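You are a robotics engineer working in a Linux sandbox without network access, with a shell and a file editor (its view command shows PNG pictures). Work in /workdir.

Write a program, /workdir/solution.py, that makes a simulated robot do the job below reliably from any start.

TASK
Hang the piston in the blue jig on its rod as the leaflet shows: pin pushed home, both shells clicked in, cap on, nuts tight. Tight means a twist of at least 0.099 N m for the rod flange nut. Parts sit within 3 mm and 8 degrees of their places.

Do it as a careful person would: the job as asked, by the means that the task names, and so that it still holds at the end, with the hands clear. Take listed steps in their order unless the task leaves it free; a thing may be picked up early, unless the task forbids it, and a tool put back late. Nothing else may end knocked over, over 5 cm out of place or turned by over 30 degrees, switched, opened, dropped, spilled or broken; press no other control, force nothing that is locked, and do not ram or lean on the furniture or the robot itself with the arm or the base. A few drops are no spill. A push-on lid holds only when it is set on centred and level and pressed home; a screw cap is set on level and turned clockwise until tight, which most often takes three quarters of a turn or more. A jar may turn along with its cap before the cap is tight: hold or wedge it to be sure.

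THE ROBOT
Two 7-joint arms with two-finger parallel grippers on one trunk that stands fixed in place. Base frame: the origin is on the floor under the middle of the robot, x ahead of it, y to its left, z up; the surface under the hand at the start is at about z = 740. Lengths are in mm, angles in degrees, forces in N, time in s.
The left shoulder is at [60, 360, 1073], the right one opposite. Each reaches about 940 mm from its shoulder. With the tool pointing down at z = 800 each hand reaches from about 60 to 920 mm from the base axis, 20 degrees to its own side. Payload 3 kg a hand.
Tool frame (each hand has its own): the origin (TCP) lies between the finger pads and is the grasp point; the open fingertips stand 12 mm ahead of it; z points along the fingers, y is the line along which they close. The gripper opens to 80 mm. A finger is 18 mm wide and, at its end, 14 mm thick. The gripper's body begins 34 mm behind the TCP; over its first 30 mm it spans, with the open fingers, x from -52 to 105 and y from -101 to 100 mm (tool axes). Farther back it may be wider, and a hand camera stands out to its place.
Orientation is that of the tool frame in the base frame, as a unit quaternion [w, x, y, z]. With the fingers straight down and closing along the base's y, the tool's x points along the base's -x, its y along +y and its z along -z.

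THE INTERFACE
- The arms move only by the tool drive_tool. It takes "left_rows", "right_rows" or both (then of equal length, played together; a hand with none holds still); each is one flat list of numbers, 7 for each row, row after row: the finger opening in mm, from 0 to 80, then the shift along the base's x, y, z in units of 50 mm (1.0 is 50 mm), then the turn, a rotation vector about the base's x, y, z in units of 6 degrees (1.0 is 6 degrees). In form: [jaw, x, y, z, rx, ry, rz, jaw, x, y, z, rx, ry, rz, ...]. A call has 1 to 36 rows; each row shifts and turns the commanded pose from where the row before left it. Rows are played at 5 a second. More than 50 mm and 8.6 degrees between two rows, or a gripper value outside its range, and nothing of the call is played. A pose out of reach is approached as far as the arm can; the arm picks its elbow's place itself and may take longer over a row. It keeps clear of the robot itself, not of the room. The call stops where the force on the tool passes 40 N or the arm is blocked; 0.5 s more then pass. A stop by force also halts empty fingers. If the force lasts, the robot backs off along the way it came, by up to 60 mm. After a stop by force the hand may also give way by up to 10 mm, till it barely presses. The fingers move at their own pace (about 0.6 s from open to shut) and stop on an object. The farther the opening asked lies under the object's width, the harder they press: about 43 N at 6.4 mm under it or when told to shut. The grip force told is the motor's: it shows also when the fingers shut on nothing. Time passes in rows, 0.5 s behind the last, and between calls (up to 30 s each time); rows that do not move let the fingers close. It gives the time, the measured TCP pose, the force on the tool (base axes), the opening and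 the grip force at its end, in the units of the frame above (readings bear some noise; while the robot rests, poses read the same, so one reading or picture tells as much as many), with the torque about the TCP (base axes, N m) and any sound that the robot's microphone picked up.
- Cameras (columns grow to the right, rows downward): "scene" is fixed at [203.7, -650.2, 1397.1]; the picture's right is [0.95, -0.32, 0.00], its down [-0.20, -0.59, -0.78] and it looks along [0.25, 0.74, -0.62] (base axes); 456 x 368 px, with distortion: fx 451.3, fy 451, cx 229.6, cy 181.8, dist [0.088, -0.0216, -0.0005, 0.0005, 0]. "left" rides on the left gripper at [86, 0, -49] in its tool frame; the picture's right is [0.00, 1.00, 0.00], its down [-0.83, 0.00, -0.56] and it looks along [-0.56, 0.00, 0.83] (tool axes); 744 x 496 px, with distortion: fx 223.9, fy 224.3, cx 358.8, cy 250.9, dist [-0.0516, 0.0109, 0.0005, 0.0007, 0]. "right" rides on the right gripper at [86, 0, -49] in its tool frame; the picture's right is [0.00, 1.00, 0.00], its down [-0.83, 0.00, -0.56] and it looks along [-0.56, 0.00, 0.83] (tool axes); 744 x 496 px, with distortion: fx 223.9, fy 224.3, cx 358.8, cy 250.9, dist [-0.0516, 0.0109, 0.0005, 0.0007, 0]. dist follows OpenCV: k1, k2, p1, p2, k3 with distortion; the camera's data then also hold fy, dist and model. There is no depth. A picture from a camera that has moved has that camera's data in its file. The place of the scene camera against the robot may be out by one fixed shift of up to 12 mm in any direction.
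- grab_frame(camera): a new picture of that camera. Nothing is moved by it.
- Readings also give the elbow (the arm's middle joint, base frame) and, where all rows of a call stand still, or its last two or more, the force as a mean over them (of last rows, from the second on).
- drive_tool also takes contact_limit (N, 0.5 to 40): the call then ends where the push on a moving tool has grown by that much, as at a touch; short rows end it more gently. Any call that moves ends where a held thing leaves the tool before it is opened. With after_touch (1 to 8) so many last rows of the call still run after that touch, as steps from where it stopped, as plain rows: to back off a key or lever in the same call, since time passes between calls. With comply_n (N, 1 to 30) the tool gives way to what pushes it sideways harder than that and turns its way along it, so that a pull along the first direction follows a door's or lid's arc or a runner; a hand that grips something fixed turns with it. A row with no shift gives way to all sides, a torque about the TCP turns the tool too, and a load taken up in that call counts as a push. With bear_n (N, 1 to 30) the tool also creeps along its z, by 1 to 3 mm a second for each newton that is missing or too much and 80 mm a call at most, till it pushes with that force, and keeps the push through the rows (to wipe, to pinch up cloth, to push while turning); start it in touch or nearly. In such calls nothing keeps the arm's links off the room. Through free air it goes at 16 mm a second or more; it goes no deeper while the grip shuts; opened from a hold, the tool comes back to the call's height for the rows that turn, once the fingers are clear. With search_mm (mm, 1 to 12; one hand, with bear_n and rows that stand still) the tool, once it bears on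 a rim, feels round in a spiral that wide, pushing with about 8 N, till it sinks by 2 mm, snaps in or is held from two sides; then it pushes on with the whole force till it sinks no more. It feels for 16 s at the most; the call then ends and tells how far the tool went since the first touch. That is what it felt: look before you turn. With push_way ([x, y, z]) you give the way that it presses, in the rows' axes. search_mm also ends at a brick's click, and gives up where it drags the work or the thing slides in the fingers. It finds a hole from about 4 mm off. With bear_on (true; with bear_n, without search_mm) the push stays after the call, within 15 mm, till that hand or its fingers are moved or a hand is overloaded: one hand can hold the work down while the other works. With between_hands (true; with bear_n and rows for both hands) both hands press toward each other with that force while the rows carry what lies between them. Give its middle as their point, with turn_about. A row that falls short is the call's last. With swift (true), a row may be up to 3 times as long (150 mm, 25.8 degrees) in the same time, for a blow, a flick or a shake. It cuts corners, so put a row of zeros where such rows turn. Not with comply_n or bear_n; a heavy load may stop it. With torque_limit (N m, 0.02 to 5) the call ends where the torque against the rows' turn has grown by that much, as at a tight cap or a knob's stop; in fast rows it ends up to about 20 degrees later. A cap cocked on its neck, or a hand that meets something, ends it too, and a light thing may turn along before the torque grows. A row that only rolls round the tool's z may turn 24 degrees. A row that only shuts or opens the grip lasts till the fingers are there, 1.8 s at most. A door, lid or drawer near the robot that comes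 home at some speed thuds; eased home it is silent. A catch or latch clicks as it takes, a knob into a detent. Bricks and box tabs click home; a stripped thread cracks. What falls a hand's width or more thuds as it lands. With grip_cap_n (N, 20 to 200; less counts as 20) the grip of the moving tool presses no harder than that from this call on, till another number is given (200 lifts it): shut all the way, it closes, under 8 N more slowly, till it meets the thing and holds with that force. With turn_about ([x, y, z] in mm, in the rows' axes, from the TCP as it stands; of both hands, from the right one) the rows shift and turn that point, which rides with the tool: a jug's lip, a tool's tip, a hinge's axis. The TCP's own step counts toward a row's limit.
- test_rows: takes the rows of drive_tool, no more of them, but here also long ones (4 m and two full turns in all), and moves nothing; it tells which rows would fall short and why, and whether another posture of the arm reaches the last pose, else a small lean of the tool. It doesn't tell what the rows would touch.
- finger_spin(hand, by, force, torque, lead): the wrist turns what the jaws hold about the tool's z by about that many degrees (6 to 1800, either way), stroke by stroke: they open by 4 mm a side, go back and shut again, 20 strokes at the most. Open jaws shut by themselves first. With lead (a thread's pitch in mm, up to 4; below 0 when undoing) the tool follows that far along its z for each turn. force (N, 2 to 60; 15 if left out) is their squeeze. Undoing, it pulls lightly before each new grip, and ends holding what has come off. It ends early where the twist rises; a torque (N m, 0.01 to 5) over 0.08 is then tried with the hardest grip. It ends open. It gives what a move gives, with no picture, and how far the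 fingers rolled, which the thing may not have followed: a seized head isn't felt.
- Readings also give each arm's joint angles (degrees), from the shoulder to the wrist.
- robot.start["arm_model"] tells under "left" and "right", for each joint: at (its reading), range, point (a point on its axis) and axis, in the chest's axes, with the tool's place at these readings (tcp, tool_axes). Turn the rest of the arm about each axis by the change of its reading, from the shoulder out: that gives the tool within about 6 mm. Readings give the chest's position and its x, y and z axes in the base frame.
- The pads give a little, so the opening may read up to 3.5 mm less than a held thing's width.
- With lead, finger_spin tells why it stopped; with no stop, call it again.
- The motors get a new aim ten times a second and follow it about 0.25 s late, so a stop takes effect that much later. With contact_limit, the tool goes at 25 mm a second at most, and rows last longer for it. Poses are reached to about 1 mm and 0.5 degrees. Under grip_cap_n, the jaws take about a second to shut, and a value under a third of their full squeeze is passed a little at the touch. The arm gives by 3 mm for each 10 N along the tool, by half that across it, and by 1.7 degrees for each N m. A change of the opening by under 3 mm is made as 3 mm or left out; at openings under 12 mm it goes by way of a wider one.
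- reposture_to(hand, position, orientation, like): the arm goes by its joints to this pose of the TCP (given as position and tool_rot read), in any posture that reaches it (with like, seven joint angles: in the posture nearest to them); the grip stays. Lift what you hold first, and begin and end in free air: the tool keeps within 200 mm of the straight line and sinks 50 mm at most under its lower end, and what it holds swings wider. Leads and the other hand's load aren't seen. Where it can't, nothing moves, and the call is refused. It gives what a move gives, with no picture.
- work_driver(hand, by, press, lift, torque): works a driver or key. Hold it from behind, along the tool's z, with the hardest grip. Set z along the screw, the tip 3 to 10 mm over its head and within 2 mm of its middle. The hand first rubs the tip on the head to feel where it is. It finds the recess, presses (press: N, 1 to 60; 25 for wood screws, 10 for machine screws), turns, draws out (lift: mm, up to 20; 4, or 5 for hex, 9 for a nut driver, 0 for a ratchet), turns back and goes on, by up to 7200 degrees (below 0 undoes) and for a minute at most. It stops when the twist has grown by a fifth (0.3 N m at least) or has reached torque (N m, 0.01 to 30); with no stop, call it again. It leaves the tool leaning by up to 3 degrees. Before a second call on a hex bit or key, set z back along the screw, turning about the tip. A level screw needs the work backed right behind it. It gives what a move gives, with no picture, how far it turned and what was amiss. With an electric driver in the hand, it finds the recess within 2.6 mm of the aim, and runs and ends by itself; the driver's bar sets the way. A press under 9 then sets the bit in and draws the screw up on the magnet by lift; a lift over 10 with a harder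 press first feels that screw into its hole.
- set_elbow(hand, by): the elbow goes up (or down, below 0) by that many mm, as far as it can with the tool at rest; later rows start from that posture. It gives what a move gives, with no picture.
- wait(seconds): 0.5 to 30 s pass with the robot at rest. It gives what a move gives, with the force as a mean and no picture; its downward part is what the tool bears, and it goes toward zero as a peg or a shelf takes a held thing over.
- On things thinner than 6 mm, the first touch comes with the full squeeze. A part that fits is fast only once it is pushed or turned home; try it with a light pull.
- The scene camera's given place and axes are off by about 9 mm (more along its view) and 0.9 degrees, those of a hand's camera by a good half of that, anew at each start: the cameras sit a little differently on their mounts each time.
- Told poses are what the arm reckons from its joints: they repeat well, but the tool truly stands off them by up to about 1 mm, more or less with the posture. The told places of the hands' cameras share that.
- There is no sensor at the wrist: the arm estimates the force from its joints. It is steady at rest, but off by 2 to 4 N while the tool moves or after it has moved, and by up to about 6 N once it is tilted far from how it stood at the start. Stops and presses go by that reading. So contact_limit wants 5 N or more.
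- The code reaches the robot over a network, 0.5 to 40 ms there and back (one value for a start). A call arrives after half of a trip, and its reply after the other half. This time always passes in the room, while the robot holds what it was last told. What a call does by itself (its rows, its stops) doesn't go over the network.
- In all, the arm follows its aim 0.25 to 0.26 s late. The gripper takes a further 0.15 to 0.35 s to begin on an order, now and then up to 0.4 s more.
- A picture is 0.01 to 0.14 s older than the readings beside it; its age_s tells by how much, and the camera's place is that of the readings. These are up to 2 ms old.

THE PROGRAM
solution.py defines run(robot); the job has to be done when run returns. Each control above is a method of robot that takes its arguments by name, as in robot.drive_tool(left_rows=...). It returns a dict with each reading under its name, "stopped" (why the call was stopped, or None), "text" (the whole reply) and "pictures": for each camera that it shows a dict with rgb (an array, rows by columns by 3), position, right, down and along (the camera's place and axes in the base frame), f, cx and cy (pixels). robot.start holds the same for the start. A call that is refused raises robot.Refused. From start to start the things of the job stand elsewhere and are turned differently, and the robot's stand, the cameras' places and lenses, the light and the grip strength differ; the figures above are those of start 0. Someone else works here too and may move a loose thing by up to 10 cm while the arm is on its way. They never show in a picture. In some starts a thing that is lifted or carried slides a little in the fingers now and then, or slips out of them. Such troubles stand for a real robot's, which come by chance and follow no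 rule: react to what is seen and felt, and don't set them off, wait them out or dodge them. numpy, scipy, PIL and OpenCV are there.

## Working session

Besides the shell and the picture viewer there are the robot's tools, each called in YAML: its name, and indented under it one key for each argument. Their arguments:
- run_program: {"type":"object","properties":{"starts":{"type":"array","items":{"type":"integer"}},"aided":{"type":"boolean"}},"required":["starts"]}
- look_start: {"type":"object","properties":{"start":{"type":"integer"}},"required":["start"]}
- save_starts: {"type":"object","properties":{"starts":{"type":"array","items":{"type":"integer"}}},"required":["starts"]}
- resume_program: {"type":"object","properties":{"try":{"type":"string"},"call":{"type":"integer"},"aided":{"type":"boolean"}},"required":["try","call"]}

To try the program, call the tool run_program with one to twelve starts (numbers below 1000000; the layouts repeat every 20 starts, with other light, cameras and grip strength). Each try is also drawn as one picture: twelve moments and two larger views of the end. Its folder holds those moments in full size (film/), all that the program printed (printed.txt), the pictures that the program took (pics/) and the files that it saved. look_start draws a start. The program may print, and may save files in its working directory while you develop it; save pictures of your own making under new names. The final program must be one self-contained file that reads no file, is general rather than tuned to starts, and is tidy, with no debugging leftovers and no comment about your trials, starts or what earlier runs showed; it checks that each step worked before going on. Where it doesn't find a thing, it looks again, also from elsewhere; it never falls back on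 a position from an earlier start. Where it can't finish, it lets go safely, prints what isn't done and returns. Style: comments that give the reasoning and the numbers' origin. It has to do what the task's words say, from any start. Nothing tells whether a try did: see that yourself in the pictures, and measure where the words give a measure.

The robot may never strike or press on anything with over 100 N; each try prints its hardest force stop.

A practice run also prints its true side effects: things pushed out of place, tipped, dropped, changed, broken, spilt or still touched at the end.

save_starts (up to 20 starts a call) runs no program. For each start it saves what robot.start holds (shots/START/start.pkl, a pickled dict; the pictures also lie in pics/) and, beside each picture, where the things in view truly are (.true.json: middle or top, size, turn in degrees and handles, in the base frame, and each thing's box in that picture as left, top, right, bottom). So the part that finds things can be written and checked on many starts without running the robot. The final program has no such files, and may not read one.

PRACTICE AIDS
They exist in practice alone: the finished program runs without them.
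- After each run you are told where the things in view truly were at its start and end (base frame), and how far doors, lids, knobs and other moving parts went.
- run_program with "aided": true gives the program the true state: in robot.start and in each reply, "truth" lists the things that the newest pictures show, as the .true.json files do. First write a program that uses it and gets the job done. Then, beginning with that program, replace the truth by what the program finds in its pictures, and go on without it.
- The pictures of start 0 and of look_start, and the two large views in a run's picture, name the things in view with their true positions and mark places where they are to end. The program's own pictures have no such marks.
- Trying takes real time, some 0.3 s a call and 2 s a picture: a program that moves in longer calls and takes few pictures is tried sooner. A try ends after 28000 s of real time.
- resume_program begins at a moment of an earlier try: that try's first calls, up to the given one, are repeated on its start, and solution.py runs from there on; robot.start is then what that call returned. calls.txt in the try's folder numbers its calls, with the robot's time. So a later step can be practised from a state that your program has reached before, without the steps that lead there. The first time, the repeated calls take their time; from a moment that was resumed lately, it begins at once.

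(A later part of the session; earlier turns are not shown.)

```bash
cd /workdir && cat src/e_kinds.py src/f_scene.py src/g_arm.py
```

```text
# ---------------------------------------------------------------------------------------------
# How the parts can lie and be held
# ---------------------------------------------------------------------------------------------

TIGHTEST = 0.8          # least clearance of the hand: the arm is only good to about that
STAND_OFF = 45.0        # the hand comes in and goes out along its z over this distance
LET_GO = 8.0            # the jaws open by this much to let go
MOVE = 10.0             # the cost of picking a part up once; a strained posture costs 2 to 4
TIP_EDGE = shift(8.75, 0, -12.2)    # the TCP, from the tips' edge away from the camera
DOWN = ry(180)          # the tool pointing down, its camera toward the robot

# How far a fit may move a part that lies flat, one that may roll, and one that leans on something.
FLAT, ROLLING = (4, 4, 0.3, 0.05, 0.05, 10), (4, 4, 0.3, 3, 0.05, 10)
# A fit can catch on the wrong edge; it is then freed by one of these steps along the bench.
NUDGES = [(3, 0, 0, 0, 0, 0), (0, 3, 0, 0, 0, 0), (0, 0, 0, 0, 0, 6), (0, 0, 0, 0, 0, 15)]
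LEANING, SEATED = (5, 5, 5, 15, 15, 15), (2, 2, 3, 3, 3, 5)
# The same for a part between the pads, as it was gripped and after it has slid.
HELD, SLID = (2, 0.3, 0.7, 0.3, 1.5, 0.3), (2, 0.3, 2, 0.3, 5, 0.3)

# A grip: the tool's pose in the part's frame. Only a final one can bring the part to its place.
Grip = namedtuple("Grip", "T width cost final")
# A way of lying, with the poses from which the part falls into it: (turn off it, height, cost).
Rest = namedtuple("Rest", "T prior drops", defaults=(FLAT, ()))


def grips(point, axis, leans, depth, width, cost=0.0, final=False, aside=0.0):
    """Grips that close along one axis of the part, with the camera on either side.

    The point lies `depth` ahead of the TCP. At a lean of 180 the tool comes from the part's +z
    (from its -y when it closes along z).
    """
    across = {"x": rz(90), "y": np.eye(4), "z": rx(90)}[axis]
    return [Grip(shift(*point) @ across @ ry(lean) @ shift(aside, 0, -depth) @ rz(side),
                 width, cost, final) for lean in leans for side in (0, 180)]


class Kind:
    """A sort of part.

    Its twins are the turns that leave it as it was. The jaws come at it `slack` wider than it
    is. It is searched for in grids of `cell` mm.
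    """

    def __init__(self, solid, twins, all_grips, rests, slack, cell=1.5):
        self.solid, self.twins, self.cell = solid, np.array(twins), cell
        # Leave out the grips in which the part itself would reach the gripper's body.
        itself = Room(-np.inf, [Body(solid, np.eye(4))])
        usable = [g for g in all_grips if itself.for_hand(g.T[None], 200, 200)[0] > 0]
        self.grips = np.array([twin @ g.T for g in usable for twin in twins])
        self.width, self.cost, self.final = (np.repeat(x, len(twins))
                                             for x in list(zip(*usable))[1:])
        self.slack = np.maximum(slack, 22 - self.width)     # a shell's thin wall is curved
        self.rests = [rest._replace(
            T=solid.grounded(rest.T),
            drops=[(shift(0, 0, height) @ solid.grounded(off @ rest.T), height, cost)
                   for off, height, cost in [(np.eye(4), 0, 0), *rest.drops]]) for rest in rests]
        # Which grips take the part out of each way of lying, and at what cost they leave it there.
        self.takes = np.array([self.off_bench(rest.T, self.slack) for rest in self.rests])
        self.leaves = np.array([
            np.min([self.any_twin(np.where(self.off_bench(T, LET_GO), cost, np.inf))
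                    for T, _, cost in rest.drops], 0) for rest in self.rests])

    def off_bench(self, T, slack):
        return hand_height(T @ self.grips, self.width + slack) >= TIGHTEST

    def any_twin(self, costs):
        """Once the part is held, a grip is as good as the best of its twins."""
        return np.repeat(costs.reshape(-1, len(self.twins)).min(1), len(self.twins))

    def route(self, finals, home=None):
        """What is still to pay from each way of lying, and from each grip by putting it down.

        The route ends with one of the grips that have a cost in `finals`, or lying as `home`.
        """
        to_go = np.where(np.arange(len(self.rests)) == home, 0, np.inf)
        for _ in range(len(self.rests) + 1):
            after = (self.leaves + to_go[:, None]).min(0)
            by_grip = MOVE + self.cost + np.minimum(after, finals)
            to_go = np.minimum(to_go, np.where(self.takes, by_grip, np.inf).min(1))
        return to_go, after

    @cached_property
    def tilts(self):
        """Poses for the ways it may lean on something low, about 16 degrees apart."""
        ups = []
        for up in np.vstack([hemisphere(80), -hemisphere(80)]):
            if not ups or (self.twins[:, :3, :3] @ up @ np.transpose(ups)).max() < 0.98:
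                ups.append(up)
        turns = [turn(unit(np.cross(up, (0, 0, 1))) * angle(up, (0, 0, 1))) for up in ups]
        poses = [self.solid.grounded(pose(R=R)) for R in turns]
        return [T for T in poses if apply(T, self.solid.middle)[2] < 45]


HALF_TURN = [np.eye(4), rz(180)]

# The rod is held across its shank. With the camera on the small end's side, a lean of 122 keeps
# the camera over the bench when the rod stands; on the other side, 108 keeps it off the studs.
ROD_KIND = Kind(ROD, HALF_TURN, [
    *grips((0, 0, 57), "y", [122], 6, 22.8, 0.5, final=True),
    *grips((0, 0, 62), "y", [108], 5, 23.3, final=True),
    *grips((0, 0, 62), "y", [55, 90], 7, 23.3),
    *grips((0, 0, 0), "y", [55, 90, 125], 7, 27, 3),
], [Rest(ry(90))], slack=18, cell=2.5)

# The pin is held by its last 9 mm, so that most of it can enter the piston.
PIN_KIND = Kind(PIN, [flip @ rx(a) for flip in HALF_TURN for a in range(0, 360, 15)], [
    *grips((-30, 0, 8), "y", [153], 0, 18, final=True),
    *grips((-29, 0, 8), "y", [160], 0, 18, 0.5, final=True),
    *grips((-20, 0, 0), "y", [90, 135], 8, 18),
    *grips((0, 0, 0), "y", [180], 6, 18),
], [Rest(np.eye(4)), Rest(ry(90))], slack=24)

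# A shell can only be fitted while held by the edges of one end, and these are only free when it
# lies on its back. From its edge it is tipped over, held across its ends; the camera's stalk
# keeps that turn 16 degrees short, and it falls the rest. It settles rolled by 11 degrees.
# It is laid in rolled by 28 degrees, so that it rests in the bore while the fingertips, 5.5 mm
# down its end, are still over the joint face. Let go any higher, it would bounce out of line.
SHELL_ROLL = 28.0
SHELL_KIND = Kind(SHELL, HALF_TURN, [
    *grips((0, 21.4, -0.8), "x", [180 + SHELL_ROLL], 6.7, 18, final=True),
    *grips((0, 21.4, -0.8), "x", [197, 219], 6.7, 18, 0.5, final=True),
    *grips((0, 21.4, -0.8), "x", [180], 6.7, 18, 1, final=True),
    *grips((-13, 0, -1), "y", [138], 0, 45),
    *grips((-10, 0, -3), "y", [90], 0, 45),
    *grips((-12, 0, -2), "y", [55, 70, 115], 0, 45, 0.5),
    *grips((0, 0, -3), "y", [180], 7, 45),
    *grips((0, 0, -21.4), "x", [0, 45], 6, 18, 0.5),
    *[g._replace(T=rx(a) @ g.T) for a in range(-60, 61, 30)
      for g in grips((-3, 0, -21.4), "z", [60, 90, 120], 7, 2, 1.0)],
], [Rest(ry(90)),
    Rest(rx(11), ROLLING, [(ry(16) @ rx(-11), 0, 0.5), (rx(94), 0, 3)]),
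    Rest(rx(180))], slack=13)

# The cap is held at one lug, the pads a little toward the side they come from. It is turned over
# in two quarter turns, standing on its end in between.
CAP_KIND = Kind(CAP, HALF_TURN, [
    *[g for lean in range(0, 360, 12)
      for g in grips((0, 30, 14 - 3 * np.cos(np.radians(lean))), "x", [lean], 4, 22,
                     final=abs(lean - 180) <= 48)],
    *grips((0, 31, 14), "z", range(0, 360, 15), 8, CAP_HEIGHT, 0.5),
], [Rest(rx(180)), Rest(rx(90)), Rest(np.eye(4)), Rest(ry(90))], slack=14, cell=2.0)
BORE_UP = 0

# A nut that lies on its side or on its head is tipped by 62 degrees, past its balance at about
# 50. It is so small that it has to be held in a corner of the pads for that.
NUT_KIND = Kind(NUT, [rz(a) for a in range(0, 360, 60)], [
    *grips((0, 0, 6), "y", [180], 9.2, 13, final=True),
    *[g for lean, off in product((160, 145), (-4, -10.5))
      for g in grips((off, 0, 1.8), "y", [lean], 12.2, 13, 1, aside=-9)],
    *grips((0, 0, 6), "y", [0], 9.2, 15),
    *grips((0, 0, 6), "x", [90], 9.2, 15),
    *[g for aside in (-5.5, 5.5) for g in grips((0, 0, 6), "x", [40, 130], 8.9, 15, aside=aside)],
], [*[Rest(T, FLAT, [(rx(a), 3, 1) for a in (-28, 28)]) for T in (np.eye(4), rx(90))],
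    Rest(rx(180))], slack=16)


# ---------------------------------------------------------------------------------------------
# What is known of the bench
# ---------------------------------------------------------------------------------------------

TOLD_BENCH = 740.0      # the height that the robot's description gives
OVER_ALL = 270.0        # nothing on the bench is taller than the leaflet
DOUBTFUL, SURE = 0.33, 0.45     # scores: true fits seldom lie under the one, false over the other
STANDING = (4, 4, 0.01, 0.01, 0.01, 10)     # how far a fit may move a fixture


class Setback(Exception):
    """Something went wrong in a way from which the step can be tried again."""


class Part:
    def __init__(self, name, kind, copper=None):
        self.name, self.kind, self.solid, self.copper = name, kind, kind.solid, copper
        self.body = None    # where it lies, or how it is held; None while it is lost
        self.last = None    # the point where it was lost
        self.seat = self.route = None   # where it is to go and how, once it is its turn

    @property
    def middle(self):
        return apply(self.body.T, self.solid.middle)

    @property
    def lost_over_seat(self):
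        """Then it may have fallen into its place, or part of the way."""
        return (self.body is None and self.last is not None and self.seat is not None and any(
            norm((self.last - apply(body.T, self.solid.middle))[:2]) < 20
            for body in self.seat.landings(self)))

    def lying(self, T, prior):
        level = rz(np.degrees(np.arctan2(T[1, 0], T[0, 0])))
        return Body(self.solid, T, prior, level, self.solid.middle)

    def looks_like(self, body, views, screens):
        """The two shells differ only in colour."""
        return self.copper is None or self.copper == (warmth(body, views, screens) > 0.16)

    def lose(self, tool=np.eye(4)):
        self.last, self.body = apply(tool, self.middle), None


class Scene:
    """The things that stay where they are (the growing assembly too), and the loose parts."""

    def __init__(self, parts):
        self.floor = TOLD_BENCH + OVER_ALL      # till the jig is found
        self.fixed, self.loose = {}, list(parts)
        self.decoys = []    # what passed for a part from afar, but not from near

    def bodies(self, *without):
        known = [*self.fixed.values(), *(part.body for part in self.loose)]
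        return [b for b in known if b and b not in without]

    def room(self, *without):
        return Room(self.floor, [b for b in self.bodies(*without) if not b.held])

    def beside_jig(self, dx, dy, dz=0.0):
        return self.fixed["jig"].T[:3, 3] + (dx, dy, dz)

    def on_bench(self, point):
        """Well away from its edges, which run 245 mm before the jig and 305 mm to its left."""
        dx, dy, _ = point - self.beside_jig(0, 0)
        return dx > -205 and dy < 260

    def find_jig(self, view):
        """Look for the jig, roughly, in one picture from high up."""
        centre = 600, view.camera[1, 3], TOLD_BENCH
        search = Search(JIG, [view], [view.uncovered([])], centre, (330, 330), 3.0)
        strength, T = search.places(np.eye(4), range(-20, 21, 4), points=150)[0]
        if strength < 0.18:     # other things on the bench reach 0.17 at most
            return False
        self.floor = TOLD_BENCH
        # Till it is seen, the leaflet is taken to stand as near behind the jig as it can.
        self.fixed = {"jig": Body(JIG, T), "piston": Body(PISTON, T @ shift(0, 0, BORE_HEIGHT)),
                      "leaflet": Body(LEAFLET, shift(125, 0, 0) @ pose(T[:3, 3])),
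                      "neighbour": Body(NEIGHBOUR, pose(T[:3, 3]))}
        return True

    def calibrate(self, views):
        """Fit the jig, the piston and the cameras' mounts together.

        The finger pads fix each camera's shift, and the jig seen from all sides its turn.
        """
        mounts = list({id(view.mount): view.mount for view in views}.values())
        pads = Body(pad_solid(views[0].opening), np.eye(4), held=True)
        jig = Body(JIG, self.fixed["jig"].T, (10, 10, 2, 0.01, 0.01, 3))
        fit([jig, pads], views, (6, 4, 3, 2), [self.fixed["piston"]], mounts)
        # The pictures give the height to about 1 mm; a told height that agrees is the better one.
        if abs(jig.T[2, 3] - TOLD_BENCH) < 3:
            jig.T[2, 3] = TOLD_BENCH
        jig = Body(JIG, jig.T, (3, 3, 0.01, 0.01, 0.01, 1))
        piston = Body(PISTON, jig.T @ shift(0, 0, BORE_HEIGHT), (1, 1, 0.3, 0.01, 0.01, 2))
        fit([jig, piston, pads], views, (3, 2, 1.5), mounts=mounts)
        self.floor = jig.T[2, 3]
        self.fixed.update(jig=jig, piston=piston)
        return min(jig.score, piston.score) > DOUBTFUL

    def find_fixtures(self, views):
        """Find the leaflet, the tray and the pin's board, which the hands have to keep off."""
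        for name, solid, centre, half, cell, yaws in (
                ("leaflet", LEAFLET, (180, 0), (150, 200), 4.0, range(-30, 31, 2)),
                ("tray", TRAY, (-20, -100), (260, 440), 3.0, range(0, 180, 4)),
                ("board", BOARD, (-20, -50), (260, 360), 2.5, range(0, 360, 3))):
            screens = self.bodies(self.fixed.get(name))
            masks = [view.uncovered(screens) for view in views]
            search = Search(solid, views, masks, self.beside_jig(*centre), half, cell)
            found = [(strength, fit([Body(solid, T, STANDING)], views, (5, 3, 2), screens))
                     for strength, T in search.places(np.eye(4), yaws, points=90)]
            best = max(found, key=lambda f: f[0] + f[1].score / 2)[1]
            if best.score > DOUBTFUL:
                self.fixed[name] = best

    def take_stock(self, views):
        """Look in pictures of the whole work place for the fixtures, and for each lost part."""
        self.find_fixtures(views)
        for part in self.loose:
            if part.body is None:
                self.locate(part, views, self.beside_jig(-20, -50), (260, 360))

    def expected(self, part):
        """Where the part is likely to be, each pose with a bonus over what a search finds."""
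        guesses = []
        if part.body:
            # In shadow a part may show too few edges for a fit, so a sure one is not given up soon.
            flat, sure = part.body.prior[2] < LEANING[2], part.body.score > SURE
            guesses.append((part.body.again(), (0.04 if flat else -0.06) + 0.08 * sure))
        elif part.lost_over_seat:
            guesses += [(body, 0.04) for body in part.seat.landings(part)]
        if part.kind is PIN_KIND and "board" in self.fixed:
            # The pin mirrors what is round it, so its edges mislead; its rails are more exact.
            board = self.fixed["board"].T
            guesses += [(Body(PIN, board @ shift(x, 0, 0) @ PIN_ON_BOARD, (4, *[0.01] * 5), board),
                         0.15) for x in range(-15, 16, 5)]
        return guesses

    def locate(self, part, views, centre, half):
        """Find the part within half (x, y) of the centre; tell whether it was found."""
        kind, screens = part.kind, self.bodies(part.body) + self.decoys
        masks = [view.uncovered(screens) for view in views]
        centre = np.r_[centre[:2], self.floor]
        radius = norm(part.solid.a - part.solid.middle).max()

        def search(cell, rests, lifts, count):
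            grid = Search(part.solid, views, masks, centre, half, cell, self.fixed.values())
            yaws = np.arange(0, 180, np.degrees(2 * cell / radius))     # two cells at the far end
            # Most parts look much the same when turned by half, so both ways get their chance.
            places = [(strength + bonus / 2, part.lying(T, prior), bonus)
                      for (rest, prior, bonus), way in product(rests, (0, 180))
                      for strength, T in grid.places(rest, yaws + way, 3, lifts)]
            return [place[1:] for place in sorted(places, key=lambda p: -p[0])[:count]]

        def judge(guesses):
            for body, bonus in guesses:
                # Searched guesses could borrow the edges of other things.
                settle(body, views, screens, masks if bonus < 0.04 else None)
                if body.score + bonus / 2 > DOUBTFUL and part.looks_like(body, views, screens):
                    yield body.score + bonus, body

        near = [(body, bonus) for body, bonus in self.expected(part)
                if (np.abs(apply(body.T, part.solid.middle) - centre)[:2] < half).all()]
        # The first way of lying is the usual one.
        level = [(rest.T, rest.prior, -0.04 * (k > 0)) for k, rest in enumerate(kind.rests)]
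        guesses = near + search(kind.cell, level, [0], 8)
        found = list(judge(guesses))
        if max([merit for merit, _ in found], default=0) < SURE:
            # It may lean on something, or lie on the board or the jig's plate.
            leaning = [(T, LEANING, -0.08) for T in [rest.T for rest in kind.rests] + kind.tilts]
            found += judge([(part.lying(body.T, LEANING), -0.08) for body, _ in guesses[:3]]
                           + search(kind.cell + 1, leaning, range(5), 12))
        if found:
            body = max(found, key=lambda f: f[0])[1]
            start = apply(body.home, part.solid.skin)[:, 2].min()
            if body.prior[5] >= FLAT[5]:
                body = refit(body, views, screens, NUDGES, masks)
            # The pictures' heights are good to 1 mm; what the part lies on is known better.
            lowest = apply(body.T, part.solid.skin)[:, 2].min()
            body.T[2, 3] += max(self.floor, start if body.prior[2] < 1 else lowest) - lowest
            part.body = body
        return bool(found)


# ---------------------------------------------------------------------------------------------
# One arm
# ---------------------------------------------------------------------------------------------

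TOUCH = 8.0     # a touch: the force reading wanders by up to 6 N when the tool is tilted


class Arm:
    """Moves in absolute poses. `aim` follows the commanded pose, from which rows are counted."""

    def __init__(self, robot, side, readings, sounds):
        self.robot, self.side, self.readings, self.sounds = robot, side, readings, sounds
        self.sign = 1 if side == "left" else -1
        chest = pose(readings["chest position"], squared(np.array(readings["chest axes"]).T))
        self.chain = Chain(readings["arm_model"][side], chest)
        self.mount = Body(None, np.eye(4), (6, 6, 6, 0.7, 0.7, 0.7))
        self.tool_in_camera = inv(told_camera(readings["pictures"][side])) @ self.tool
        self.aim, self.jaw, self.parked = self.tool, 80.0, False
        self.part, self.grip, self.held_width = None, None, 0.0
        self.way_out = None     # a free pose, while the hand is in among things

    @property
    def tool(self):
        w, *xyz = self.readings[self.side + "_tool_rot"]
        R = Rotation.from_quat([*xyz, w]).as_matrix()
        return pose(self.readings[self.side + "_position"], R)

    @property
    def joints(self):
        return np.array(self.readings[self.side + "_joint angles"], float)

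    @property
    def width(self):
        return float(self.readings[self.side + "_width"])

    def call(self, control, **arguments):
        """Run one of the robot's controls, and return why it stopped ("" if it did not)."""
        try:
            reply = getattr(self.robot, control)(**arguments)
        except self.robot.Refused as refusal:
            return f"refused: {refusal}"
        self.readings.update(reply)
        self.sounds.append(str(reply.get("heard", "")))
        stopped = reply["stopped"] or ""
        if self.part and ("left the tool" in stopped or self.width < self.held_width / 2):
            part, self.part, self.aim = self.part, None, self.tool
            part.lose(self.tool)
            raise Setback(f"the {part.name} slipped out of the fingers")
        return stopped

    def drive(self, row, count=1, **options):
        rows = [float(x) for x in (self.jaw, *row)] * count
        return self.call("drive_tool", **{self.side + "_rows": rows}, **options)

    def look(self):
        picture = self.robot.grab_frame(camera=self.side)["pictures"][self.side]
        # The arm may still creep a little after a move; the picture's own data are the newest.
        return View(picture, told_camera(picture) @ self.tool_in_camera, self.width, self.mount)

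    def set_jaw(self, opening):
        self.jaw = float(np.clip(opening, 0, 80))
        if abs(self.width - self.jaw) > 1.5:
            self.drive(np.zeros(6))

    def line(self, goal, step, **options):
        """Rows along the straight way to the goal; 8 degrees a row is just under the limit."""
        start = self.aim
        d, w = goal[:3, 3] - start[:3, 3], turn_of(goal @ inv(start))
        count = int(np.ceil(max(norm(d) / step, norm(w) / 8, 1)))
        self.aim = goal
        for done in range(0, count, 36):
            stopped = self.drive(np.r_[d / 50, w / 6] / count, min(36, count - done), **options)
            if "as much as was asked" in stopped:
                # After a touch the commanded pose lies on the line, as far along as the tool.
                share = np.clip((self.tool[:3, 3] - start[:3, 3]) @ d / (d @ d + 1e-6), 0, 1)
                self.aim = pose(start[:3, 3] + share * d, turn(share * w) @ start[:3, :3])
                return True
            if stopped:
                self.aim = self.tool
                if "contact_limit" in options and "passed its limit" in stopped:
                    return True
                raise Setback(f"the {self.side} arm was stopped ({stopped[:80]})")
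        return False

    def glide(self, goal):
        """Straight through free air. The arm lands within 1 mm; a wider miss is made good once."""
        for limit in (1.6, 4.0):
            self.line(goal, 25 if self.part else 40)
            if np.max(gap(self.tool, goal)) < limit:
                return
            self.aim = self.tool
        raise Setback(f"the {self.side} arm fell short")

    def creep(self, goal, force=TOUCH, step=4.0):
        """Slowly toward the goal; tell whether a touch of that force ended the move."""
        return self.line(goal, step, contact_limit=force)

    def swing(self, goal, posture):
        """By the joints; tell whether the robot found a way."""
        x, y, z, w = Rotation.from_matrix(goal[:3, :3]).as_quat().tolist()
        stopped = self.call("reposture_to", hand=self.side, position=goal[:3, 3].tolist(),
                            orientation=[w, x, y, z], like=posture.tolist())
        there = not stopped and np.max(gap(self.tool, goal)) < 5
        self.aim = goal if there else self.tool
        return there

    def withdraw(self):
        if self.way_out is not None:
            goal, self.way_out = self.way_out, None
            self.glide(goal)

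    def clearance(self, room, tools):
        """The least room that the hand and what it holds have at any of these poses."""
        least = min(room.for_hand(tools, self.width, self.width).min(),
                    hand_height(tools, self.width).min() - room.floor)
        if self.part:
            skin = apply(self.part.body.T, self.part.solid.skin[::3])
            least = min(least, room.for_balls(apply_all(tools, skin)).min())
        return least
```

```bash
cd /workdir && cat src/h_hands.py
```

```text
# ---------------------------------------------------------------------------------------------
# Both arms among the things: getting about, looking, picking up and putting down
# ---------------------------------------------------------------------------------------------

UP = np.array([0, 0, STAND_OFF])
MARGIN = 18.0       # room kept on long moves, whose exact way is the robot's own choice

# The jaws may come at a hemmed-in part askew (degrees) and off centre (mm): as they close, they
# push it straight and into their middle.
SQUARE_ON = [(0, 0)]
ANY_WAY = list(product((0, -15, 15, -30, 30), (0, -14, 14, -28, 28)))

Option = namedtuple("Option", "cost arm index tool opened posture")
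# What is still to pay from each way of lying; and, for each arm, from each grip by fitting the
# part or by putting it down. `ready` tells of a pose on the bench whether that is the goal.
Route = namedtuple("Route", "to_go finals after ready")


def with_camera_at(point, yaw, tilt):
    """The tool pose that puts the camera there, the tool tilted forward by `tilt`."""
    return pose(point) @ rz(yaw) @ ry(tilt) @ DOWN @ shift(-86, 0, 49)


def raised(T, z):
    return shift(0, 0, max(z - T[2, 3], 0)) @ T


class Hands:
    def __init__(self, robot, scene):
        readings, self.sounds = dict(robot.start), []
        self.arms = [Arm(robot, side, readings, self.sounds) for side in ("left", "right")]
        self.scene = scene
        self.chosen, self.failed = None, []     # options that led to a setback are shunned

    # ----- choosing among tool poses -----

    def efforts(self, arms, room, tools, shut, opened, way=UP):
        """For each arm, how hard it is to work at each pose (inf: impossible), and the postures.

        The hand needs room there, back along its z, along `way`, and up from the ends of both.
        """
        shut, opened = (np.broadcast_to(x, len(tools)) for x in (shut, opened))
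        clear = np.where(hand_height(tools, opened) - room.floor >= TIGHTEST, FAR, 0)
        back = tools @ shift(0, 0, -STAND_OFF)
        tests = [(tools, STAND_OFF), (pose(way / 2) @ tools, 0)] + [
            (shift(0, 0, h) @ end, 0) for end in (pose(way) @ tools, back)
            for h in (0, 30, 60, 100, 150)]
        for poses, swept in tests:
            i = np.flatnonzero(clear >= TIGHTEST)
            clear[i] = np.minimum(clear[i], room.for_hand(poses[i], shut[i], opened[i], swept))
        result = {}
        for arm in arms:
            cost, postures = np.full(len(tools), np.inf), np.zeros((len(tools), 7))
            # Far over on the other side an arm would meet the parked one.
            i = np.flatnonzero((clear >= TIGHTEST) & (arm.sign * tools[:, 1, 3] > -230))
            if len(i):
                q, strain = arm.chain.reach(tools[i])
                above, there = arm.chain.inverse(pose(UP) @ back[i], q, 12, ease=False)
                free = there & (room.for_balls(*arm.chain.balls(q)) > 10)
                strain = (2 * strain + arm.chain.strain(above)[0]) / 3
                cost[i], postures[i] = np.where(free, strain + 5 * np.exp(-clear[i] / 5), np.inf), q
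            for failure in self.failed:
                if failure.arm is arm:
                    cost += [3 * (np.max(gap(T, failure.tool)) < 10) for T in tools]
            result[arm] = cost, postures
        return result

    def easiest(self, room, tools, costs, shut, opened, way=UP):
        """The cheapest option, or None. `costs` has each pose's own cost for each arm."""
        shut, opened = (np.broadcast_to(x, len(tools)) for x in (shut, opened))
        costs = {arm: np.broadcast_to(cost, len(tools)) + 0.4 * arm.parked
                 for arm, cost in costs.items()}
        untried, best = np.min(list(costs.values()), 0), None
        untried[hand_height(tools, opened) - room.floor < TIGHTEST] = np.inf
        while untried.min() + 1 < (best.cost if best else np.inf):
            i = np.flatnonzero(untried < untried.min() + 2)
            untried[i] = np.inf
            for arm, (effort, postures) in self.efforts(costs, room, tools[i], shut[i], opened[i],
                                                        way).items():
                total = effort + costs[arm][i]
                k = total.argmin()
                if total[k] < (best.cost if best else np.inf):
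                    best = Option(total[k], arm, i[k], tools[i[k]], opened[i[k]], postures[k])
        return best

    def choose(self, purpose, *arguments):
        self.chosen = self.easiest(*arguments)
        if self.chosen is None:
            raise Setback(f"there is no room to {purpose}")
        return self.chosen

    # ----- getting about -----

    def hop(self, arm, goal, posture):
        """Go straight if the goal is near, else up, across by the joints, and down again."""
        room, start, chain = self.scene.room(), arm.aim, arm.chain
        levels = np.arange(min(start[2, 3], goal[2, 3]), 1220, 25)
        ups, overs = (np.array([raised(T, z) for z in levels]) for T in (start, goal))
        if posture is None:
            posture = chain.reach(goal[None])[0][0]
        q_ups, up = chain.inverse(ups, np.tile(arm.joints, (len(levels), 1)), 25, ease=False)
        q_overs, over = chain.inverse(overs, np.tile(posture, (len(levels), 1)), 25, ease=False)
        ends = arm.clearance(room, np.array([start, goal]))
        if (np.abs(q_overs[0] - arm.joints).max() < 35
                and arm.clearance(room, between(start, goal)) > min(8, ends - 1)):
            arm.glide(goal)
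            return True
        for k in np.flatnonzero(up & over):
            stops = chain.course(q_ups[k], q_overs[k])
            q = np.vstack([spaced(a, b, 4) for a, b in zip(stops, stops[1:])])
            if (room.for_balls(*chain.balls(q)).min() > 10
                    and arm.clearance(room, chain.forward(q)[0]) > MARGIN):
                if ups[k][2, 3] > start[2, 3]:
                    arm.glide(ups[k])
                    if np.abs(arm.joints - q_ups[k]).max() > 15:    # it picked another elbow
                        return self.hop(arm, goal, posture)
                tools = [*chain.forward(stops)[0][1:-1], overs[k]]
                if not all(arm.swing(tool, q) for tool, q in zip(tools, stops[1:])):
                    return False
                if overs[k][2, 3] > goal[2, 3]:
                    arm.glide(goal)
                return True
        return False

    def travel(self, arm, goal, posture=None):
        """Bring the arm to a free pose; the other one makes way."""
        for other in self.arms:
            if other is not arm:
                self.park(other)
        self.move(arm, goal, posture)
        arm.parked = False

    def move(self, arm, goal, posture=None):
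        arm.parked = False
        neutral = shift(420, arm.sign * 200, 1080) @ DOWN
        if not (self.hop(arm, goal, posture)
                or self.hop(arm, neutral, None) and self.hop(arm, goal, posture)):
            raise Setback(f"there is no clear way for the {arm.side} arm")

    def park(self, arm):
        if not arm.parked:
            self.move(arm, shift(300, arm.sign * 660, 990) @ DOWN)
            arm.parked = True

    # ----- looking -----

    def inspect(self, arm, near, posture, point):
        """Come to the pose by way of two that see the point from beside and from straight above.

        Returns the pictures from these poses, as far as there is room for them.
        """
        room, stops = self.scene.room(), []
        camera = near @ inv(arm.tool_in_camera)
        sides = [pose(point) @ rz(a) @ pose(-point) for a in (40, -40, 25, -25)]
        overs = [pose((point - camera[:3, 3]) * (share, share, 0)) for share in (1, 0.7)]
        slanted = angle(camera[:3, 3] - point, UP) > 25 and angle(camera[:3, 2], -UP) < 42
        for moves in [sides] + [overs] * (slanted and not arm.part):
            tools = np.array([shift(0, 0, h) @ move @ near for h in (10, 35, 70) for move in moves])
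            q, there = arm.chain.inverse(tools, np.tile(posture, (len(tools), 1)), 25, ease=False)
            there &= room.for_balls(*arm.chain.balls(q)) > 10
            stops += islice((stop for stop in zip(tools[there], q[there]) if arm.clearance(
                room, between(pose(4 * UP) @ stop[0], stop[0], 25)) > 10), 1)
        views = []
        for stop in (*stops, (near, posture)):
            self.travel(arm, *stop)
            views.append(arm.look())
        return views

    def survey(self):
        """Pictures of the whole work place, five with each hand, from over the tallest things."""
        views = []
        for arm, dy in zip(self.arms, (0, -60)):    # more of the parts lie to the right
            arm.set_jaw(80)
            for x, y, z, yaw, tilt in ((-110, 50, 280, 0, 20), (-110, 200, 280, 0, 20),
                                       (20, 210, 280, -60, 20), (20, 70, 290, -110, 25),
                                       (-20, 110, 280, -30, 0)):
                point = self.scene.beside_jig(x, arm.sign * y + dy, z)
                point[0] = min(point[0], 690)       # farther out the arm cannot rise from there
                self.travel(arm, with_camera_at(point, arm.sign * yaw, tilt))
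                views.append(arm.look())
        return views

    def look_around(self, point):
        """Pictures of a place from three sides, as near as there is room for."""
        views = []
        for heading in (0, 75, -75):
            tools, costs = [], []
            for off, tilt, distance in product((0, -25, 25), (5, 25), (190, 250, 320)):
                aimed = with_camera_at(point, heading + off, tilt)
                along = aimed[:3, :3] @ (-0.56, 0, 0.83)
                tools.append(pose(-distance * along) @ aimed)
                costs.append(distance / 60 + abs(off) / 30)
            option = self.easiest(self.scene.room(), np.array(tools),
                                  dict.fromkeys(self.arms, costs), 80, 80)
            if option:
                option.arm.set_jaw(80)
                self.travel(option.arm, option.tool, option.posture)
                views.append(option.arm.look())
        return views

    def find(self, part):
        """Look for a lost part: in its seat, where it was lost, and all over the work place."""
        if part.body is None and part.last is not None:
            heights = [part.seat.at(0)[2, 3]] if part.lost_over_seat else []
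            for z in (*heights, self.scene.floor + 10):
                views = self.look_around(np.r_[part.last[:2], z])
                if views and self.scene.locate(part, views, part.last, (150, 150)):
                    return
        if part.body is None:
            self.scene.take_stock(self.survey())
        if part.lost_over_seat and part.seat.hides:
            part.body = part.seat.landings(part)[0]
        if part.body is None:
            self.scene.decoys.clear()
            raise Setback(f"the {part.name} was not found")

    def confirm(self, part, views):
        """Find the part again in near pictures; someone may have moved it by up to 100 mm."""
        body, middle = part.body, part.middle
        if not any(self.scene.locate(part, views, middle, (half, half)) for half in (25, 130)):
            self.scene.decoys.append(body)
            part.lose()
            raise Setback(f"the {part.name} is no longer where it was seen")

    def check_grip(self, arm, views):
        """Fit the held part anew. Only a clearly better fit shows that it slid between the pads."""
        body, screens = arm.part.body, self.scene.bodies(arm.part.body)
        loose = Body(body.solid, body.T, SLID, pivot=body.pivot, held=True)
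        slides = [(x, 0, z, 0, 0, 0) for r in (3.5, 7) for x, z in arc(r, 0, 135, 4)]
        slid = refit(loose, views, screens, [*slides, (0, 0, 0, 0, 10, 0), (0, 0, 0, 0, 20, 0)])
        stayed = refit(body, views, screens)
        if slid.score > max(stayed.score + 0.15, SURE):
            arm.part.body = slid
        elif stayed.score > DOUBTFUL:
            arm.part.body = stayed

    # ----- picking up and putting down -----

    def best_grip(self, part, T, route, ways=SQUARE_ON, stay=None):
        """The cheapest way to take the part from the pose T; better still near the pose `stay`."""
        kind, room = part.kind, self.scene.room(part.body)
        itself = Room(-np.inf, [Body(part.solid, T)])
        skin = apply(T, part.solid.skin[::3])
        onward = {arm: np.minimum(route.finals[arm], route.after) for arm in self.arms}
        usable = np.isfinite(np.min(list(onward.values()), 0)) & kind.off_bench(
            shift(0, 0, -room.floor) @ T, kind.slack)
        choices = []
        for k, (askew, off) in product(np.flatnonzero(usable), ways):
            square = T @ kind.grips[k]
            tool = pose(square[:3, 3], rz(askew) @ square) @ shift(0, off, 0)
            opened = kind.width[k] + kind.slack[k] + 2 * abs(off) + abs(askew) / 3
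            extra = 0
            if askew or off:
                pushed = apply(tool @ inv(square), skin)
                if (opened > 80 or itself.for_hand(tool[None], opened, opened, STAND_OFF)[0] < 3
                        or room.tree.query(pushed, distance_upper_bound=3)[0].min() < 3):
                    continue
                extra = 3 + (abs(askew) + abs(off)) / 8
            choices.append((k, tool, opened, MOVE + kind.cost[k] + extra))
        if not choices:
            return None
        index, tools, opened, cost = map(np.array, zip(*choices))
        costs = {arm: cost + onward[arm][index] for arm in self.arms}
        if stay:
            costs[stay.arm] -= [1.5 * (np.max(gap(tool, stay.tool)) < 14) for tool in tools]
        option = self.easiest(room, tools, costs, kind.width[index], opened)
        return option and option._replace(index=index[option.index])

    def approach(self, part, route):
        """Stand off the part, ready to grip it, if there is room; near pictures may change that."""
        if self.best_grip(part, part.body.T, route, ANY_WAY) is None:
            self.confirm(part, self.look_around(part.middle))
        before = None
        for _ in range(4):
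            option = self.chosen = self.best_grip(part, part.body.T, route, ANY_WAY, before)
            if option is None:
                return None
            option.arm.set_jaw(option.opened)
            if before and before.arm is option.arm and np.max(gap(option.tool, before.tool)) < 15:
                return option
            before, stand_off = option, option.tool @ shift(0, 0, -STAND_OFF)
            self.confirm(part, self.inspect(option.arm, stand_off, option.posture, part.middle))
        raise Setback(f"the pictures of the {part.name} disagree")

    def drag(self, part, route):
        """Draw a part that cannot be gripped 60 mm along the bench, under one open fingertip."""
        T, room = part.body.T, self.scene.room(part.body)
        skin = apply(T, part.solid.skin)
        top, points = skin[skin[:, 2] > skin[:, 2].max() - 1], []
        while len(top):
            patch = norm(top - top[0]) < 16
            points.append(top[patch].mean(0))
            top = top[~patch]
        # A leaning finger bears with the lower edge of its tip, whose middle is 47 mm off the TCP.
        tools = np.array([pose(point) @ rz(yaw) @ ry(180 + lean)
                          @ shift(7 * np.sign(lean), side, -12.2 - 0.03 * abs(lean))
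                          for point in points for yaw in range(0, 360, 20)
                          for lean in (0, -18, 18, 35) for side in (-47, 47)])
        costs = np.repeat(norm(np.array(points) - part.middle) / 20, len(tools) // len(points))
        least = min(room.tree.query(skin)[0].min(), 3) - 0.5

        def hardship(way):
            then = self.best_grip(part, pose(way) @ T, route)
            return then.cost if then else 200 - room.tree.query(part.middle + way + UP)[0]

        ways = [way for way in np.c_[circle(60, n=16), np.zeros(16)]
                if self.scene.on_bench(part.middle + way)
                and room.tree.query(skin + spaced(0 * way, way, 6)[:, None])[0].min() > least]
        for way in sorted(ways, key=hardship):
            option = self.easiest(room, tools, dict.fromkeys(self.arms, costs), 80, 80, way)
            if option:
                break
        else:
            raise Setback(f"there is no room to take the {part.name}")
        self.chosen, arm, before = option, option.arm, part.middle
        arm.set_jaw(80)
        stand_off = option.tool @ shift(0, 0, -STAND_OFF)
        self.confirm(part, self.inspect(arm, stand_off, option.posture, before))
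        if norm(part.middle - before) < 6:
            goal = pose(part.middle - before) @ option.tool
            arm.way_out = stand_off
            arm.creep(shift(0, 0, 3) @ goal)
            if arm.creep(shift(0, 0, -5) @ goal, step=1):
                part.lose(pose(way))
                arm.way_out = pose(way + UP) @ goal
                arm.line(pose(way) @ arm.aim, 5)
            arm.withdraw()

    def pick(self, part, option):
        arm, width = option.arm, part.kind.width[option.index]
        arm.way_out = option.tool @ shift(0, 0, -STAND_OFF)
        arm.glide(arm.way_out)
        arm.creep(option.tool)
        part.body.score = 0.0       # should this grip fail, the part has to be found afresh
        if gap(arm.tool, option.tool)[0] > 3:
            raise Setback(f"the fingers met something on their way to the {part.name}")
        arm.set_jaw(0)
        # The pads give, so the opening may read up to 3.5 mm less than the part's width.
        if not max(width - 4, 0.4) < arm.width < width + 2.5:
            arm.set_jaw(option.opened)
            raise Setback(f"the fingers missed the {part.name}")
        # The closing pads have centred and squared the part; the rest of the miss stays.
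        grip = part.kind.grips[option.index]
        miss = inv(arm.tool) @ part.body.T @ grip
        held = shift(miss[0, 3], 0, miss[2, 3]) @ ry(turn_of(miss)[1]) @ inv(grip)
        # How high and how level it lay is known better than where it lay along the pads.
        level = ry(np.degrees(np.arctan2(arm.tool[2, 0], arm.tool[2, 2])))
        prior = HELD if part.body.prior[2] < 1 else SLID
        part.body = Body(part.solid, held, prior, level, grip[:3, 3], held=True)
        arm.part, arm.grip, arm.held_width = part, grip, arm.width
        arm.way_out = pose(UP) @ arm.aim
        arm.withdraw()

    def spots(self, part, near):
        """Free places on the bench, the roomy and near ones first."""
        grid = np.array([self.scene.beside_jig(x, y) for x in range(-170, 111, 20)
                         for y in range(-290, 216, 20)])
        points = self.scene.room().points
        free = cKDTree(points[:, :2]).query(grid[:, :2])[0]
        free -= norm(part.solid.a - part.solid.middle).max()
        cost = norm((grid - near)[:, :2]) / 150 + 4 * np.exp(-free / 35)
        cost[free < 15] = np.inf
        while np.isfinite(cost.min()):
            spot = grid[cost.argmin()]
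            cost[norm(grid - spot) < 55] = np.inf
            yield spot

    def plan_drop(self, arm, route):
        """Where and how to let the held part go, so that it can be taken well from there."""
        part, room, best = arm.part, self.scene.room(), None
        opened = arm.width + LET_GO
        ways = [(route.to_go[k] + cost, T @ twin, rest, height)
                for k, rest in enumerate(part.kind.rests) for T, height, cost in rest.drops
                for twin in part.kind.twins]
        over_bench = hand_height(np.array([way[1] for way in ways]) @ inv(part.body.T), opened)
        # A part that has slid in the fingers may have to be let go a little over the bench.
        lifts = np.maximum(TIGHTEST + 0.1 - over_bench, 0)
        costs = np.array([way[0] for way in ways]) + 4 * np.maximum(lifts - 2, 0)
        for way in np.argsort(costs)[:4]:
            _, T, rest, height = ways[way]
            for count, spot in enumerate(islice(self.spots(part, arm.tool[:3, 3]), 10)):
                if best and best[0] < costs[way] + 4 + 0.7 * count:
                    break
                places = np.array([pose(spot) @ rz(yaw) for yaw in range(0, 360, 20)])
                poses = places @ shift(0, 0, lifts[way]) @ T
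                tools = poses @ inv(part.body.T)
                effort, postures = self.efforts([arm], room, tools, arm.width, opened)[arm]
                for k in np.argsort(effort)[:min(5, np.isfinite(effort).sum())]:
                    lies = places[k] @ rest.T
                    then = None if route.ready(lies) else self.best_grip(part, lies, route)
                    total = effort[k] + 0.3 * count + costs[way] - ways[way][0] + (
                        0 if route.ready(lies) else then.cost if then else 100)
                    if not best or total < best[0]:
                        option = Option(total, arm, k, tools[k], opened, postures[k])
                        best = total, option, poses[k], part.lying(lies, rest.prior), height
        if not best:
            raise Setback(f"there is no room to put the {part.name} down")
        return best[1:]

    def put_down(self, arm):
        part = arm.part
        self.chosen, drop, lying, height = self.plan_drop(arm, part.route)
        self.travel(arm, pose(UP) @ self.chosen.tool, self.chosen.posture)
        self.check_grip(arm, [arm.look()])
        goal = drop @ inv(part.body.T)
        arm.way_out = pose(UP) @ goal
        arm.glide(pose(UP * 0.6) @ goal)
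        # A part that is to stand on the bench is taken 4 mm on, slowly, till it is felt to.
        if not arm.creep(shift(0, 0, 0 if height else 4) @ goal) and not height:
            arm.creep(shift(0, 0, -4) @ goal, step=1)
        self.let_go(arm, lying)

    def let_go(self, arm, body):
        arm.part.body, arm.part = body, None
        arm.set_jaw(arm.width + LET_GO)
        arm.way_out = arm.aim @ shift(0, 0, -STAND_OFF)
        arm.withdraw()

    def fetch(self, part, route, done):
        """Shift and turn the part till `done` says so, or an arm holds it by a grip to fit it."""
        part.route = route
        for _ in range(8):
            self.find(part)
            if done():
                return None
            option = self.approach(part, route)
            if done():
                return None
            if option is None:
                self.drag(part, route)
                continue
            self.pick(part, option)
            if route.finals[option.arm][option.index] < route.after[option.index]:
                return option.arm
            self.put_down(option.arm)
        raise Setback(f"the {part.name} would not lie as it should")

    def recover(self):
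        """Get the hands free and empty after a setback."""
        if self.chosen:
            self.failed.append(self.chosen)
        for arm in self.arms:
            arm.withdraw()
            if arm.part:
                self.put_down(arm)
```

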